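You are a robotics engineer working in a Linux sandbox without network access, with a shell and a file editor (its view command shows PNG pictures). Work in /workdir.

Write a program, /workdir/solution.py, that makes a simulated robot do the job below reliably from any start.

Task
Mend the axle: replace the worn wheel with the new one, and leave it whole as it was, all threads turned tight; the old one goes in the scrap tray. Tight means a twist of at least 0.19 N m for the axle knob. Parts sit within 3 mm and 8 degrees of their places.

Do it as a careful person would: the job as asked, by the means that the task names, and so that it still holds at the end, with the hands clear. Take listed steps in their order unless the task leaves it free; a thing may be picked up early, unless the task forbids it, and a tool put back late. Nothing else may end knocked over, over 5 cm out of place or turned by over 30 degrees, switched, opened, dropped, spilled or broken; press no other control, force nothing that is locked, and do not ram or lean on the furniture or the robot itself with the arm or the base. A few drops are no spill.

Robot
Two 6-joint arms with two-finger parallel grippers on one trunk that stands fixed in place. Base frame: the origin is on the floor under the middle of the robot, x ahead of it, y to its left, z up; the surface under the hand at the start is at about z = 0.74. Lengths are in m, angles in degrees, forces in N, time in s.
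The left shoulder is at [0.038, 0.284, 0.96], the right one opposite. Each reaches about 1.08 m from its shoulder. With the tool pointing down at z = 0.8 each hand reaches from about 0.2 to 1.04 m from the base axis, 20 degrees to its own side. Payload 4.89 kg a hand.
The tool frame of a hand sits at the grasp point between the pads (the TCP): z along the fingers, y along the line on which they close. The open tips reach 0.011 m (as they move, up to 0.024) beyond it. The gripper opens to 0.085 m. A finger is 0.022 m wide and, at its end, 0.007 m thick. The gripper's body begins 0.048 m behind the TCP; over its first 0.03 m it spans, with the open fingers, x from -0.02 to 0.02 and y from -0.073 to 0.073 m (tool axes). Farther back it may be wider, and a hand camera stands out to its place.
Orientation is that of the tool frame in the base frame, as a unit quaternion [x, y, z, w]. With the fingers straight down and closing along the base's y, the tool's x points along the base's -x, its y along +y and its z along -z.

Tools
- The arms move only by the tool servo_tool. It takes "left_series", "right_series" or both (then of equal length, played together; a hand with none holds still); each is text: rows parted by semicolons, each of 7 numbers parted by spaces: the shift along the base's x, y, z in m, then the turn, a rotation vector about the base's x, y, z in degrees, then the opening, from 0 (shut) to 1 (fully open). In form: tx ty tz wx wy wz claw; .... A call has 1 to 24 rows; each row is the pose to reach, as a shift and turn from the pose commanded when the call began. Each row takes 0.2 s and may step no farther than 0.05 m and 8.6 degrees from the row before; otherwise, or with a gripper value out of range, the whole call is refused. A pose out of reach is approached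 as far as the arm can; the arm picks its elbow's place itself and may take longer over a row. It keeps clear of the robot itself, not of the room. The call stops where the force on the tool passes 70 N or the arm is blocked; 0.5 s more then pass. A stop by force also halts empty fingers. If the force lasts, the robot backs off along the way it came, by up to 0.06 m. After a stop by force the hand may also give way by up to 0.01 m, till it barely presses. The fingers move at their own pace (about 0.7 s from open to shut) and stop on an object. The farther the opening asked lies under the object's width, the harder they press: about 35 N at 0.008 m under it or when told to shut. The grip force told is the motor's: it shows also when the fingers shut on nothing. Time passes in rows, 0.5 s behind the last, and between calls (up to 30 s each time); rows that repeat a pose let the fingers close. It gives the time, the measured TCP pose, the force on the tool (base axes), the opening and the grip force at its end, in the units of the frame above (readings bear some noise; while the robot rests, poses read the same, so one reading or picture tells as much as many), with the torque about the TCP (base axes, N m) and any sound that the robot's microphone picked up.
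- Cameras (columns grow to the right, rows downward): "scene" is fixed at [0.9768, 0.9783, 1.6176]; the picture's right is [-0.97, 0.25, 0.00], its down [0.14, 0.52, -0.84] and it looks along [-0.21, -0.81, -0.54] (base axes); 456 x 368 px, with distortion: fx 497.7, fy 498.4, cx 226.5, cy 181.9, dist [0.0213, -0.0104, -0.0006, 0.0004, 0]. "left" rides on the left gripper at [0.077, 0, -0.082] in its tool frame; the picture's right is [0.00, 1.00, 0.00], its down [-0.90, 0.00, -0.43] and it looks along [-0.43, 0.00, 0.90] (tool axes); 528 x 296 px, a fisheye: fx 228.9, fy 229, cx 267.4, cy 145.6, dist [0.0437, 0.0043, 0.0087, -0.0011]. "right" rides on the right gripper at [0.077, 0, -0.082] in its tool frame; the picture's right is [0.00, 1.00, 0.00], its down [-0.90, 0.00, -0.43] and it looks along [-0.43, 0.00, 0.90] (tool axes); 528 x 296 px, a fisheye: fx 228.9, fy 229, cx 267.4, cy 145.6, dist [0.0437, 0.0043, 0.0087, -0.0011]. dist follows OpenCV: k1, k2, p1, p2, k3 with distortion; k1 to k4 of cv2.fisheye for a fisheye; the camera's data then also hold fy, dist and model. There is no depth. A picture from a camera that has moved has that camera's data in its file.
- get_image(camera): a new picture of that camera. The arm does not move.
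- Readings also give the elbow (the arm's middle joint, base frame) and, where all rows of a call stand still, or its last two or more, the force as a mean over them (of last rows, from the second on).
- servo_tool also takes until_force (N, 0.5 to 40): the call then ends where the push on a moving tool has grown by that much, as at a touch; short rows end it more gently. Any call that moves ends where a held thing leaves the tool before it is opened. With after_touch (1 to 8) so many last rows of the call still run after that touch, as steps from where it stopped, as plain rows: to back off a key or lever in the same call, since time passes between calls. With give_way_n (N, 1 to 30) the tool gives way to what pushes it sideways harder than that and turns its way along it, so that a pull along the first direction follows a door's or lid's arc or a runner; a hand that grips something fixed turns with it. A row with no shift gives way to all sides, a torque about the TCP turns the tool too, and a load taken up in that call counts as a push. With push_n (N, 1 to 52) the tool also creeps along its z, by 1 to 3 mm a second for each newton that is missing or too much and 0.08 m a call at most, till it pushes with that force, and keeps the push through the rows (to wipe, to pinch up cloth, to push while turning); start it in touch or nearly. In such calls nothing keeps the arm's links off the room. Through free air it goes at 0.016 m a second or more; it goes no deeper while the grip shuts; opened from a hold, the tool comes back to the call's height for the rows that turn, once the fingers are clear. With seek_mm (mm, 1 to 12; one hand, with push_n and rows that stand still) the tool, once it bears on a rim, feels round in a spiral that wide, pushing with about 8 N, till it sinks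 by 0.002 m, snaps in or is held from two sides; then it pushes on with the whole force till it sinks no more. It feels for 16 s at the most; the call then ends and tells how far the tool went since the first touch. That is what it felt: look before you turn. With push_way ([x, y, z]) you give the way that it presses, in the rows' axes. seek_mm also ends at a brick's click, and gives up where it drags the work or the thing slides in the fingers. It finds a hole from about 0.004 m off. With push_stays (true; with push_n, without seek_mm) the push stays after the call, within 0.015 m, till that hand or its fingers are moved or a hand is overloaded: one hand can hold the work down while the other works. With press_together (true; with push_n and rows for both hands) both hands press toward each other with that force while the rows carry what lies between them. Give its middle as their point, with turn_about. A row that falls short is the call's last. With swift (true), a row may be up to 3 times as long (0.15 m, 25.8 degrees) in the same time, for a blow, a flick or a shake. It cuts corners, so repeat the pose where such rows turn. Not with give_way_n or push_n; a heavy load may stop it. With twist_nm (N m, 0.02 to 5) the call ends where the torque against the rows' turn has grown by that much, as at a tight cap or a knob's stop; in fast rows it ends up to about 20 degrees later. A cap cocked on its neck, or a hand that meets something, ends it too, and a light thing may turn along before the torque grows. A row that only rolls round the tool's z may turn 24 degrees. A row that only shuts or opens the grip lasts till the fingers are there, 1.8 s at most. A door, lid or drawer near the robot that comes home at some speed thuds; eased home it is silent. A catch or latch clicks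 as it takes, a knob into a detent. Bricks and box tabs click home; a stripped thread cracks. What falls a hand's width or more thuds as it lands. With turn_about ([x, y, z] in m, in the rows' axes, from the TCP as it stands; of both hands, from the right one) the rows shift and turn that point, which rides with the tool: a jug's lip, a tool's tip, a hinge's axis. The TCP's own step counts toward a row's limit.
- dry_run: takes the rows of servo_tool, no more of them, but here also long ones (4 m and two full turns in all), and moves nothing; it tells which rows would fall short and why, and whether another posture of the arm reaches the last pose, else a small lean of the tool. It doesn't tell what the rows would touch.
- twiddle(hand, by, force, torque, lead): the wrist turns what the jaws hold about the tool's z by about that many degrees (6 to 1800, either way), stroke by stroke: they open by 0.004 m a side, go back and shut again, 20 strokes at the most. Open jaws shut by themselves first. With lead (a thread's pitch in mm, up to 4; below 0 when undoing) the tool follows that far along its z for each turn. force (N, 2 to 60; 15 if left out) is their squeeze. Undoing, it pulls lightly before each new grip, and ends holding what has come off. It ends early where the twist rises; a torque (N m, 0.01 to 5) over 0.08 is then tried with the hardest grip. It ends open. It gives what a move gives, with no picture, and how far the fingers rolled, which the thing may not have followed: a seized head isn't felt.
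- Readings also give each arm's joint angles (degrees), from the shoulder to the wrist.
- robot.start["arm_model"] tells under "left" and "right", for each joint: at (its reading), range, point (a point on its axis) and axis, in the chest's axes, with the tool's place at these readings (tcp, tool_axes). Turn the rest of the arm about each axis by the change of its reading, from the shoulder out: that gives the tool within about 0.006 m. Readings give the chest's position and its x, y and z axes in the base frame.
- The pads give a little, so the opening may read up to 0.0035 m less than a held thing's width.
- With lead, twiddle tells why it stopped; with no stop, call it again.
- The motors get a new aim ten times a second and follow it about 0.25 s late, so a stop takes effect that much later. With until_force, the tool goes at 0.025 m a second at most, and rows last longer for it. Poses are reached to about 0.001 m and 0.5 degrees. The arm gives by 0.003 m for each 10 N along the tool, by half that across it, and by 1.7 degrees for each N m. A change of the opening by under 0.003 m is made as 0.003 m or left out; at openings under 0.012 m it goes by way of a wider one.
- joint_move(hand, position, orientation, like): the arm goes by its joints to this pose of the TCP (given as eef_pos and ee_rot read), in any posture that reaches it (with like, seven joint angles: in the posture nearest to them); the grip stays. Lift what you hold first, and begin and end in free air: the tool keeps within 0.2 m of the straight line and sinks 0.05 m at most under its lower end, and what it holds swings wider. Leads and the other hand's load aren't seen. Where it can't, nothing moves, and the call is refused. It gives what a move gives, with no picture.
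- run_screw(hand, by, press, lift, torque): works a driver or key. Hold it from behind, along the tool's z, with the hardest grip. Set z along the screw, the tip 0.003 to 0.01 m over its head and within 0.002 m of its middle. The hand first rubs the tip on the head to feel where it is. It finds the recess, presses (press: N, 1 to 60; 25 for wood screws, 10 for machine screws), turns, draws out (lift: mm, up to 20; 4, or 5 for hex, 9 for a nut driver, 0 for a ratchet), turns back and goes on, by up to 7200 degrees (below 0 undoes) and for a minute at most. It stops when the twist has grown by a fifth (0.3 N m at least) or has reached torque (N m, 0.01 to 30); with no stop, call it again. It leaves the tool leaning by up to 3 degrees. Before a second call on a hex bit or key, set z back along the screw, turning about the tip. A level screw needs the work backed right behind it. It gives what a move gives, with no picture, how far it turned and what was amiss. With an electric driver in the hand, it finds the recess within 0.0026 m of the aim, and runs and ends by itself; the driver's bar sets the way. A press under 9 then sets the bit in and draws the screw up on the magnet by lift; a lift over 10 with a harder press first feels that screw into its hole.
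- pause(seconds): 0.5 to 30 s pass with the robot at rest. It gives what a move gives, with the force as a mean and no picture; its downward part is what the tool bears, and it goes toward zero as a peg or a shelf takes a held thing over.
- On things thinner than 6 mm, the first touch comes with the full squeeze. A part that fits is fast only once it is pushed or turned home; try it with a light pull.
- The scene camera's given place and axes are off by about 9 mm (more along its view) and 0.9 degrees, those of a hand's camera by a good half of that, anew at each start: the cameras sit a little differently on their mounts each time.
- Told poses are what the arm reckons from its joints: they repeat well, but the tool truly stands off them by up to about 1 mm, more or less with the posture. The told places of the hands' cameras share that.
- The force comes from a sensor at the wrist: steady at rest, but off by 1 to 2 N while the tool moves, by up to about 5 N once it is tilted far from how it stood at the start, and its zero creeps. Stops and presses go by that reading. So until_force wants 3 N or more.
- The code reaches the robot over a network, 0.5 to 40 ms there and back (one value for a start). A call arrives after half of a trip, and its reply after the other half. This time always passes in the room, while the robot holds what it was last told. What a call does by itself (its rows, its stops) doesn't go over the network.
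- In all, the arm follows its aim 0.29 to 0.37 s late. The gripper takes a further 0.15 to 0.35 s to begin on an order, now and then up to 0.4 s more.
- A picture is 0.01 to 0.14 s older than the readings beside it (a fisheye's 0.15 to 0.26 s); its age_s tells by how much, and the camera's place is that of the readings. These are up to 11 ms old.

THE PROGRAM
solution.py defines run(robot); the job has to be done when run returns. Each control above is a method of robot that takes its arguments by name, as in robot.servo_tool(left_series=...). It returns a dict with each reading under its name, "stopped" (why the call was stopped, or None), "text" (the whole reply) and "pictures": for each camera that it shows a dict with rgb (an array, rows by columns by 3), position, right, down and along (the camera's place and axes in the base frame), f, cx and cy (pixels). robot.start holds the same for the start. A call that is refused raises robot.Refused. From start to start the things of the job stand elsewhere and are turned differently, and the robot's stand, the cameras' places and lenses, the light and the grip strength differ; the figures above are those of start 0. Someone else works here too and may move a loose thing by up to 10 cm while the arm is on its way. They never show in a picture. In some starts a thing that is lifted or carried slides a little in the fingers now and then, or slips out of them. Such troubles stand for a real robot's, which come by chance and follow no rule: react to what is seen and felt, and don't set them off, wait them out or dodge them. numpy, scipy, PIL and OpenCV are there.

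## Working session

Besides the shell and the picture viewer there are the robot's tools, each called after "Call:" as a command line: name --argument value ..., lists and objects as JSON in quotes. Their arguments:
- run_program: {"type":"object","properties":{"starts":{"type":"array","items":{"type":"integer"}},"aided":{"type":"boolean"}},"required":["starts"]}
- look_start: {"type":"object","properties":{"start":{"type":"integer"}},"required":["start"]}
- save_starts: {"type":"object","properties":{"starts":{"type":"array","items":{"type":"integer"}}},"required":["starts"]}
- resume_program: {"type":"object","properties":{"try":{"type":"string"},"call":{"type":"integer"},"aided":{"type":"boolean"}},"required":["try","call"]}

Start 0 reads:
t: 0.0
left_eef_pos: [0.5191, 0.2118, 1.1297]
left_ee_rot: [0.0, 1.0, 0.0, 0.0]
left_ft_force: [0.0, 0.0, 0.0]
left_wrist_torque: [0.0, 0.0, 0.0]
left_width: 0.0851
left_grasp_force: 0.1
left_joint angles: [9.0, -0.8, 0.0, 92.7, 91.9, 90.0, 9.0]
left_elbow: [0.053, 0.414, 1.3851]
right_eef_pos: [0.5096, -0.2335, 1.197]
right_ee_rot: [0.0, 1.0, 0.0, 0.0]
right_ft_force: [0.0, 0.0, 0.0]
right_wrist_torque: [0.0, 0.0, 0.0]
right_width: 0.0851
right_grasp_force: 0.1
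right_joint angles: [6.6, -2.7, 0.0, 84.7, 82.0, 90.0, 6.5]
right_elbow: [0.0389, -0.4149, 1.3852]
chest position: [-0.0, 0.0, 0.96]
chest axes: [[1.0, 0.0, 0.0], [0.0, 1.0, 0.0], [0.0, 0.0, 1.0]]
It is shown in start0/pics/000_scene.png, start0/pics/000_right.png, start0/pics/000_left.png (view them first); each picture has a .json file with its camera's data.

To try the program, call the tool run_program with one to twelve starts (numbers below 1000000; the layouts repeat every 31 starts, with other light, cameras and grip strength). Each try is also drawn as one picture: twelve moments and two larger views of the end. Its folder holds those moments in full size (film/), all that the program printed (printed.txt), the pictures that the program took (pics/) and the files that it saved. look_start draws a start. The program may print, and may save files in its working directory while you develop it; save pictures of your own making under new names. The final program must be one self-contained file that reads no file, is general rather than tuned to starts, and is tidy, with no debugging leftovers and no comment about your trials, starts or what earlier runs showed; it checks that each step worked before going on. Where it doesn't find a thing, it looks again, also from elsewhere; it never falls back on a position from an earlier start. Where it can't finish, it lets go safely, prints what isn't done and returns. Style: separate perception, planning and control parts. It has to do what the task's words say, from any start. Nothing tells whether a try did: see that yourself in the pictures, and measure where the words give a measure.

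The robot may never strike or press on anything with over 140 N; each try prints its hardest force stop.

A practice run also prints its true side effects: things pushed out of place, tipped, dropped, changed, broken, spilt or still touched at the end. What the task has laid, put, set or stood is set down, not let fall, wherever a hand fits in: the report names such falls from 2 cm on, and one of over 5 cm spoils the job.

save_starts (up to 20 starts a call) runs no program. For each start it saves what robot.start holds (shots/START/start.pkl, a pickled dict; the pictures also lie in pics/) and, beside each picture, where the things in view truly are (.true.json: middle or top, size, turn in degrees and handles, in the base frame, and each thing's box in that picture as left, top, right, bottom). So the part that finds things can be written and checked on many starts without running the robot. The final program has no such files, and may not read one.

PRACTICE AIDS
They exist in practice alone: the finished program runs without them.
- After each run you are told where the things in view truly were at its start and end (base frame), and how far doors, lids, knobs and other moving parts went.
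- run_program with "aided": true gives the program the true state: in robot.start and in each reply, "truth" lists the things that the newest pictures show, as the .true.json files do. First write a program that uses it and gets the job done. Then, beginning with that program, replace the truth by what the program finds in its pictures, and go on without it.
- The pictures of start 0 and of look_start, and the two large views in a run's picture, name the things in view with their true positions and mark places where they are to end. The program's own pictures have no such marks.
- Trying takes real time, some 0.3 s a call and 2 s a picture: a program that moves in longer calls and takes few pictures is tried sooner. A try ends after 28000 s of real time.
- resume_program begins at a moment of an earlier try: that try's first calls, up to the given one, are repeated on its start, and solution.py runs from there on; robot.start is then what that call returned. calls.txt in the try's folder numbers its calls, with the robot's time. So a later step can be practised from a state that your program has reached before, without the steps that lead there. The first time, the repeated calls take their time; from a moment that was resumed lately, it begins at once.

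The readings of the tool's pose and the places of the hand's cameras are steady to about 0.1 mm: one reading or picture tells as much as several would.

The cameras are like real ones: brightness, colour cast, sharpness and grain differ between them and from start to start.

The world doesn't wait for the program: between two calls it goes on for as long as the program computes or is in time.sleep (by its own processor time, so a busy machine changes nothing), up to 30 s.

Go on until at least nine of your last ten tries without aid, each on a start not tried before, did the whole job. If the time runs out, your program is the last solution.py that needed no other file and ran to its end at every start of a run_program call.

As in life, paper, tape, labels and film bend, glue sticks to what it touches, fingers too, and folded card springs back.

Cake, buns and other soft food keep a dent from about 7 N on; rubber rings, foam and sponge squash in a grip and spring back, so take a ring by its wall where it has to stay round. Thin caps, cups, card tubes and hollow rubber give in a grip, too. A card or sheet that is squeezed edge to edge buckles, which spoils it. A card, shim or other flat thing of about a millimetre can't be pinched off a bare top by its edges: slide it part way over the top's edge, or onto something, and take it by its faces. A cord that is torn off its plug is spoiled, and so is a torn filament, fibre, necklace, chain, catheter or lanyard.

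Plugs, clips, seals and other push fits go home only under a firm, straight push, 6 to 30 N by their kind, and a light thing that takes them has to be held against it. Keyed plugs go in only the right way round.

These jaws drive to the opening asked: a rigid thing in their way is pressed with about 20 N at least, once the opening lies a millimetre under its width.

```bash
cd /workdir; ls -laR . | head -50; cat start0/pics/*.json; nproc; free -g; python3 -c "import cv2, numpy, scipy; print(cv2.__version__, numpy.__version__, scipy.__version__)"
```

```text
.:
total 16
drwxr-xr-x  4 agent agent 4096 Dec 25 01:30 .
drwxr-xr-x 22 root  root  4096 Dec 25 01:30 ..
drwxr-xr-x  2 agent agent 4096 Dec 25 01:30 pics
drwxr-xr-x  3 agent agent 4096 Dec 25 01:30 start0

./pics:
total 8
drwxr-xr-x 2 agent agent 4096 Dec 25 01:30 .
drwxr-xr-x 4 agent agent 4096 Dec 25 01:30 ..

./start0:
total 12
drwxr-xr-x 3 agent agent 4096 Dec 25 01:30 .
drwxr-xr-x 4 agent agent 4096 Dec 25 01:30 ..
drwxr-xr-x 2 agent agent 4096 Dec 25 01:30 pics

./start0/pics:
total 724
drwxr-xr-x 2 agent agent   4096 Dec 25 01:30 .
drwxr-xr-x 3 agent agent   4096 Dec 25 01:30 ..
-rw-r--r-- 1 agent agent    268 Jan  1  1970 000_left.json
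-rw-r--r-- 1 agent agent 210099 Jan  1  1970 000_left.png
-rw-r--r-- 1 agent agent    269 Jan  1  1970 000_right.json
-rw-r--r-- 1 agent agent 234144 Jan  1  1970 000_right.png
-rw-r--r-- 1 agent agent    277 Jan  1  1970 000_scene.json
-rw-r--r-- 1 agent agent 268150 Jan  1  1970 000_scene.png
{"position": [0.4413, 0.2115, 1.2116], "right": [0.001, 1.0, 0.0003], "down": [0.903, -0.001, 0.4298], "along": [0.4298, -0.0001, -0.903], "f": 228.9, "cx": 267.4, "cy": 145.6, "fy": 229.0, "dist": [0.0437, 0.0043, 0.0087, -0.0011], "model": "fisheye", "age_s": 0.195}{"position": [0.432, -0.2334, 1.2781], "right": [0.0008, 1.0, -0.0], "down": [0.9031, -0.0007, 0.4295], "along": [0.4295, -0.0004, -0.9031], "f": 228.9, "cx": 267.4, "cy": 145.6, "fy": 229.0, "dist": [0.0437, 0.0043, 0.0087, -0.0011], "model": "fisheye", "age_s": 0.18}{"position": [0.9768, 0.9783, 1.6176], "right": [-0.9682, 0.2501, 0.0], "down": [0.1351, 0.5231, -0.8415], "along": [-0.2104, -0.8148, -0.5403], "f": 497.7, "cx": 226.5, "cy": 181.9, "fy": 498.4, "dist": [0.0213, -0.0104, -0.0006, 0.0004, 0], "model": "radial", "age_s": 0.051}2
               total        used        free      shared  buff/cache   available
Mem:               3           0           3           0           0           3
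Swap:              0           0           0
4.12.0 2.3.5 1.16.1
```

View /workdir/start0/pics/000_scene.png

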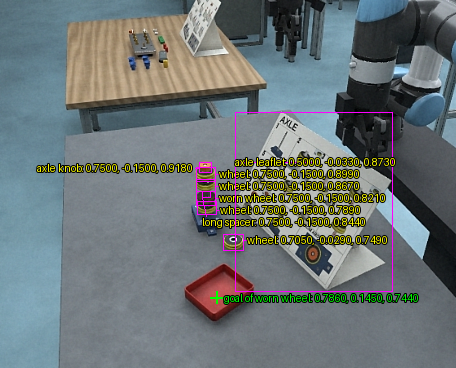

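View /workdir/start0/pics/000_right.png

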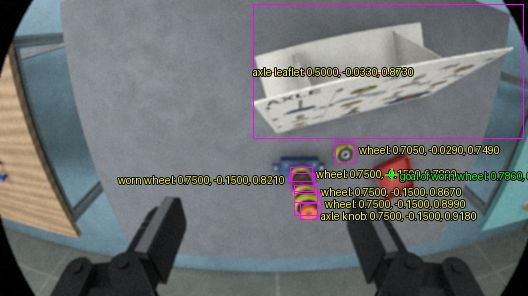

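View /workdir/start0/pics/000_left.png

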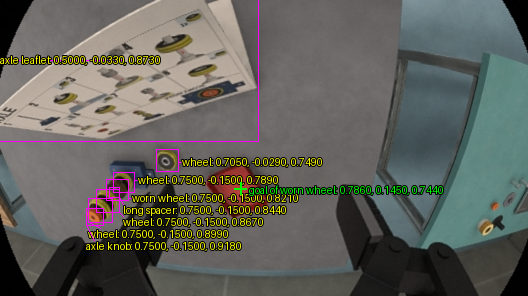

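Call:
save_starts --starts '[0,1,2,3,4,5,6,7,8,9,10,11,12,13,14,15,16,17,18,19]'

```text
shots/0: start.pkl, pics/000_scene.true.json, pics/000_right.true.json, pics/000_left.true.json
shots/1: start.pkl, pics/000_scene.true.json, pics/000_right.true.json, pics/000_left.true.json
shots/2: start.pkl, pics/000_scene.true.json, pics/000_right.true.json, pics/000_left.true.json
shots/3: start.pkl, pics/000_scene.true.json, pics/000_right.true.json, pics/000_left.true.json
shots/4: start.pkl, pics/000_scene.true.json, pics/000_right.true.json, pics/000_left.true.json
shots/5: start.pkl, pics/000_scene.true.json, pics/000_right.true.json, pics/000_left.true.json
shots/6: start.pkl, pics/000_scene.true.json, pics/000_right.true.json, pics/000_left.true.json
shots/7: start.pkl, pics/000_scene.true.json, pics/000_right.true.json, pics/000_left.true.json
shots/8: start.pkl, pics/000_scene.true.json, pics/000_right.true.json, pics/000_left.true.json
shots/9: start.pkl, pics/000_scene.true.json, pics/000_right.true.json, pics/000_left.true.json
shots/10: start.pkl, pics/000_scene.true.json, pics/000_right.true.json, pics/000_left.true.json
shots/11: start.pkl, pics/000_scene.true.json, pics/000_right.true.json, pics/000_left.true.json
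shots/12: start.pkl, pics/000_scene.true.json, pics/000_right.true.json, pics/000_left.true.json
shots/13: start.pkl, pics/000_scene.true.json, pics/000_right.true.json, pics/000_left.true.json
shots/14: start.pkl, pics/000_scene.true.json, pics/000_right.true.json, pics/000_left.true.json
shots/15: start.pkl, pics/000_scene.true.json, pics/000_right.true.json, pics/000_left.true.json
shots/16: start.pkl, pics/000_scene.true.json, pics/000_right.true.json, pics/000_left.true.json
shots/17: start.pkl, pics/000_scene.true.json, pics/000_right.true.json, pics/000_left.true.json
shots/18: start.pkl, pics/000_scene.true.json, pics/000_right.true.json, pics/000_left.true.json
shots/19: start.pkl, pics/000_scene.true.json, pics/000_right.true.json, pics/000_left.true.json
```

```bash
cd /workdir; ls -R shots/0; cat shots/0/pics/000_scene.true.json; echo; python3 -c "
import pickle
s=pickle.load(open('shots/0/start.pkl','rb'))
for k,v in s.items():
    if k=='pictures':
        for c,p in v.items(): print(c,{a:(b if a!='rgb' else b.shape) for a,b in p.items()})
    else: print(k,v)
"; pip list 2>/dev/null
```

```text
shots/0:
pics
start.pkl

shots/0/pics:
000_left.json
000_left.png
000_left.true.json
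000_right.json
000_right.png
000_right.true.json
000_scene.json
000_scene.png
000_scene.true.json
{"time_s": 0.0, "things": [{"name": "wheel", "centre": [0.75, -0.15, 0.789], "size": [0.052, 0.051, 0.018], "yaw": 90.0, "tilt": 0, "foot_top_z": [0.78, 0.798], "box": [197, 201, 216, 214]}, {"name": "wheel", "centre": [0.705, -0.029, 0.749], "size": [0.052, 0.051, 0.018], "yaw": -11.0, "tilt": 0, "foot_top_z": [0.74, 0.758], "box": [223, 234, 243, 250]}, {"name": "long spacer", "centre": [0.75, -0.15, 0.844], "size": [0.022, 0.022, 0.028], "yaw": 90.0, "tilt": 0, "foot_top_z": [0.83, 0.858], "box": [202, 191, 210, 197]}, {"name": "wheel", "centre": [0.75, -0.15, 0.867], "size": [0.052, 0.051, 0.018], "yaw": 90.0, "tilt": 0, "foot_top_z": [0.858, 0.876], "box": [196, 179, 215, 191]}, {"name": "wheel", "centre": [0.75, -0.15, 0.899], "size": [0.052, 0.051, 0.018], "yaw": 90.0, "tilt": 0, "foot_top_z": [0.89, 0.908], "box": [196, 167, 215, 181]}, {"name": "axle knob", "centre": [0.75, -0.15, 0.918], "size": [0.034, 0.034, 0.017], "yaw": 90.0, "tilt": 0, "foot_top_z": [0.909, 0.926], "box": [199, 162, 211, 172]}, {"name": "worn wheel", "centre": [0.75, -0.15, 0.821], "size": [0.052, 0.051, 0.018], "yaw": 90.0, "tilt": 0, "foot_top_z": [0.812, 0.83], "box": [196, 191, 215, 205]}, {"name": "scrap tray", "top": [0.786, 0.145, 0.744], "size": [0.12, 0.1], "yaw": 28.0}, {"name": "axle leaflet", "centre": [0.5, -0.033, 0.873], "size": [0.42, 0.193, 0.265], "yaw": 106.0, "tilt": 0, "foot_top_z": [0.74, 1.005], "box": [235, 112, 392, 291]}]}
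stopped None
text t: 0.0
left_eef_pos: [0.5191, 0.2118, 1.1297]
left_ee_rot: [0.0, 1.0, 0.0, 0.0]
left_ft_force: [0.0, 0.0, 0.0]
left_wrist_torque: [0.0, 0.0, 0.0]
left_width: 0.0851
left_grasp_force: 0.1
left_joint angles: [9.0, -0.8, 0.0, 92.7, 91.9, 90.0, 9.0]
left_elbow: [0.053, 0.414, 1.3851]
right_eef_pos: [0.5096, -0.2335, 1.197]
right_ee_rot: [0.0, 1.0, 0.0, 0.0]
right_ft_force: [0.0, 0.0, 0.0]
right_wrist_torque: [0.0, 0.0, 0.0]
right_width: 0.0851
right_grasp_force: 0.1
right_joint angles: [6.6, -2.7, 0.0, 84.7, 82.0, 90.0, 6.5]
right_elbow: [0.0389, -0.4149, 1.3852]
chest position: [-0.0, 0.0, 0.96]
chest axes: [[1.0, 0.0, 0.0], [0.0, 1.0, 0.0], [0.0, 0.0, 1.0]]
t 0.0
left_eef_pos [0.5191, 0.2118, 1.1297]
left_ee_rot [0.0, 1.0, 0.0, 0.0]
left_ft_force [0.0, 0.0, 0.0]
left_wrist_torque [0.0, 0.0, 0.0]
left_width 0.0851
left_grasp_force 0.1
left_joint angles [9.0, -0.8, 0.0, 92.7, 91.9, 90.0, 9.0]
left_elbow [0.053, 0.414, 1.3851]
right_eef_pos [0.5096, -0.2335, 1.197]
right_ee_rot [0.0, 1.0, 0.0, 0.0]
right_ft_force [0.0, 0.0, 0.0]
right_wrist_torque [0.0, 0.0, 0.0]
right_width 0.0851
right_grasp_force 0.1
right_joint angles [6.6, -2.7, 0.0, 84.7, 82.0, 90.0, 6.5]
right_elbow [0.0389, -0.4149, 1.3852]
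chest position [-0.0, 0.0, 0.96]
chest axes [[1.0, 0.0, 0.0], [0.0, 1.0, 0.0], [0.0, 0.0, 1.0]]
scene {'position': array([0.9768, 0.9783, 1.6176]), 'right': array([-0.9682,  0.2501,  0.    ]), 'down': array([ 0.1351,  0.5231, -0.8415]), 'along': array([-0.2104, -0.8148, -0.5403]), 'f': 497.7, 'cx': 226.5, 'cy': 181.9, 'fy': 498.4, 'dist': array([ 0.0213, -0.0104, -0.0006,  0.0004,  0.    ]), 'model': 'radial', 'age_s': 0.051, 'rgb': (368, 456, 3)}
right {'position': array([ 0.432 , -0.2334,  1.2781]), 'right': array([ 8.e-04,  1.e+00, -0.e+00]), 'down': array([ 9.031e-01, -7.000e-04,  4.295e-01]), 'along': array([ 4.295e-01, -4.000e-04, -9.031e-01]), 'f': 228.9, 'cx': 267.4, 'cy': 145.6, 'fy': 229.0, 'dist': array([ 0.0437,  0.0043,  0.0087, -0.0011]), 'model': 'fisheye', 'age_s': 0.18, 'rgb': (296, 528, 3)}
left {'position': array([0.4413, 0.2115, 1.2116]), 'right': array([1.e-03, 1.e+00, 3.e-04]), 'down': array([ 0.903 , -0.001 ,  0.4298]), 'along': array([ 4.298e-01, -1.000e-04, -9.030e-01]), 'f': 228.9, 'cx': 267.4, 'cy': 145.6, 'fy': 229.0, 'dist': array([ 0.0437,  0.0043,  0.0087, -0.0011]), 'model': 'fisheye', 'age_s': 0.195, 'rgb': (296, 528, 3)}
arm_model {'left': {'at': [9.01, -0.79, 0.0, 92.7, 91.9, 90.02, 9.0], 'range': [[-170.0, 170.0], [-95.0, 112.0], [0.0, 0.0], [2.0, 164.0], [-66.0, 273.0], [-170.0, 170.0], [-175.0, 175.0]], 'point': [[0.06, 0.42, 0.0], [0.0384, 0.2837, 0.0], [0.0384, 0.2837, 0.0], [0.0531, 0.414, 0.425], [0.4401, 0.3526, 0.4119], [0.4202, 0.2272, 0.4119], [0.5189, 0.2116, 0.3119]], 'axis': [[0.0, 0.0, -1.0], [0.1566, 0.9877, 0.0], [0.0, 0.0, 0.0], [0.1566, 0.9877, 0.0], [-0.1566, -0.9877, 0.0], [0.9877, -0.1566, -0.0002], [0.0002, -0.0004, 1.0]], 'slides': [False, False, False, False, False, False, False], 'tcp': [0.5189, 0.2116, 0.1698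], 'tool_axes': [[-1.0, 0.0002, 0.0002], [0.0002, 1.0, 0.0004], [-0.0002, 0.0004, -1.0]]}, 'right': {'at': [6.56, -2.7, 0.0, 84.69, 81.97, 90.0, 6.54], 'range': [[-170.0, 170.0], [-95.0, 112.0], [0.0, 0.0], [2.0, 164.0], [-66.0, 273.0], [-170.0, 170.0], [-175.0, 175.0]], 'point': [[0.06, -0.42, 0.0], [0.0442, -0.2829, 0.0], [0.0442, -0.2829, 0.0], [0.0393, -0.4153, 0.4245], [0.425, -0.371, 0.4791], [0.4105, -0.2448, 0.4791], [0.5098, -0.2334, 0.3791]], 'axis': [[0.0, 0.0, 1.0], [-0.1143, 0.9935, 0.0], [0.0, 0.0, 0.0], [-0.1143, 0.9935, 0.0], [0.1143, -0.9935, 0.0], [-0.9935, -0.1143, 0.0005], [-0.0005, 0.0, -1.0]], 'slides': [False, False, False, False, False, False, False], 'tcp': [0.5097, -0.2334, 0.237], 'tool_axes': [[-1.0, -0.0003, 0.0005], [-0.0003, 1.0, 0.0], [-0.0005, 0.0, -1.0]]}}
```

Call:
save_starts --starts '[20,21,22,23,24,25,26,27,28,29,30]'

```text
shots/20: start.pkl, pics/000_scene.true.json, pics/000_right.true.json, pics/000_left.true.json
shots/21: start.pkl, pics/000_scene.true.json, pics/000_right.true.json, pics/000_left.true.json
shots/22: start.pkl, pics/000_scene.true.json, pics/000_right.true.json, pics/000_left.true.json
shots/23: start.pkl, pics/000_scene.true.json, pics/000_right.true.json, pics/000_left.true.json
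shots/24: start.pkl, pics/000_scene.true.json, pics/000_right.true.json, pics/000_left.true.json
shots/25: start.pkl, pics/000_scene.true.json, pics/000_right.true.json, pics/000_left.true.json
shots/26: start.pkl, pics/000_scene.true.json, pics/000_right.true.json, pics/000_left.true.json
shots/27: start.pkl, pics/000_scene.true.json, pics/000_right.true.json, pics/000_left.true.json
shots/28: start.pkl, pics/000_scene.true.json, pics/000_right.true.json, pics/000_left.true.json
shots/29: start.pkl, pics/000_scene.true.json, pics/000_right.true.json, pics/000_left.true.json
shots/30: start.pkl, pics/000_scene.true.json, pics/000_right.true.json, pics/000_left.true.json
```

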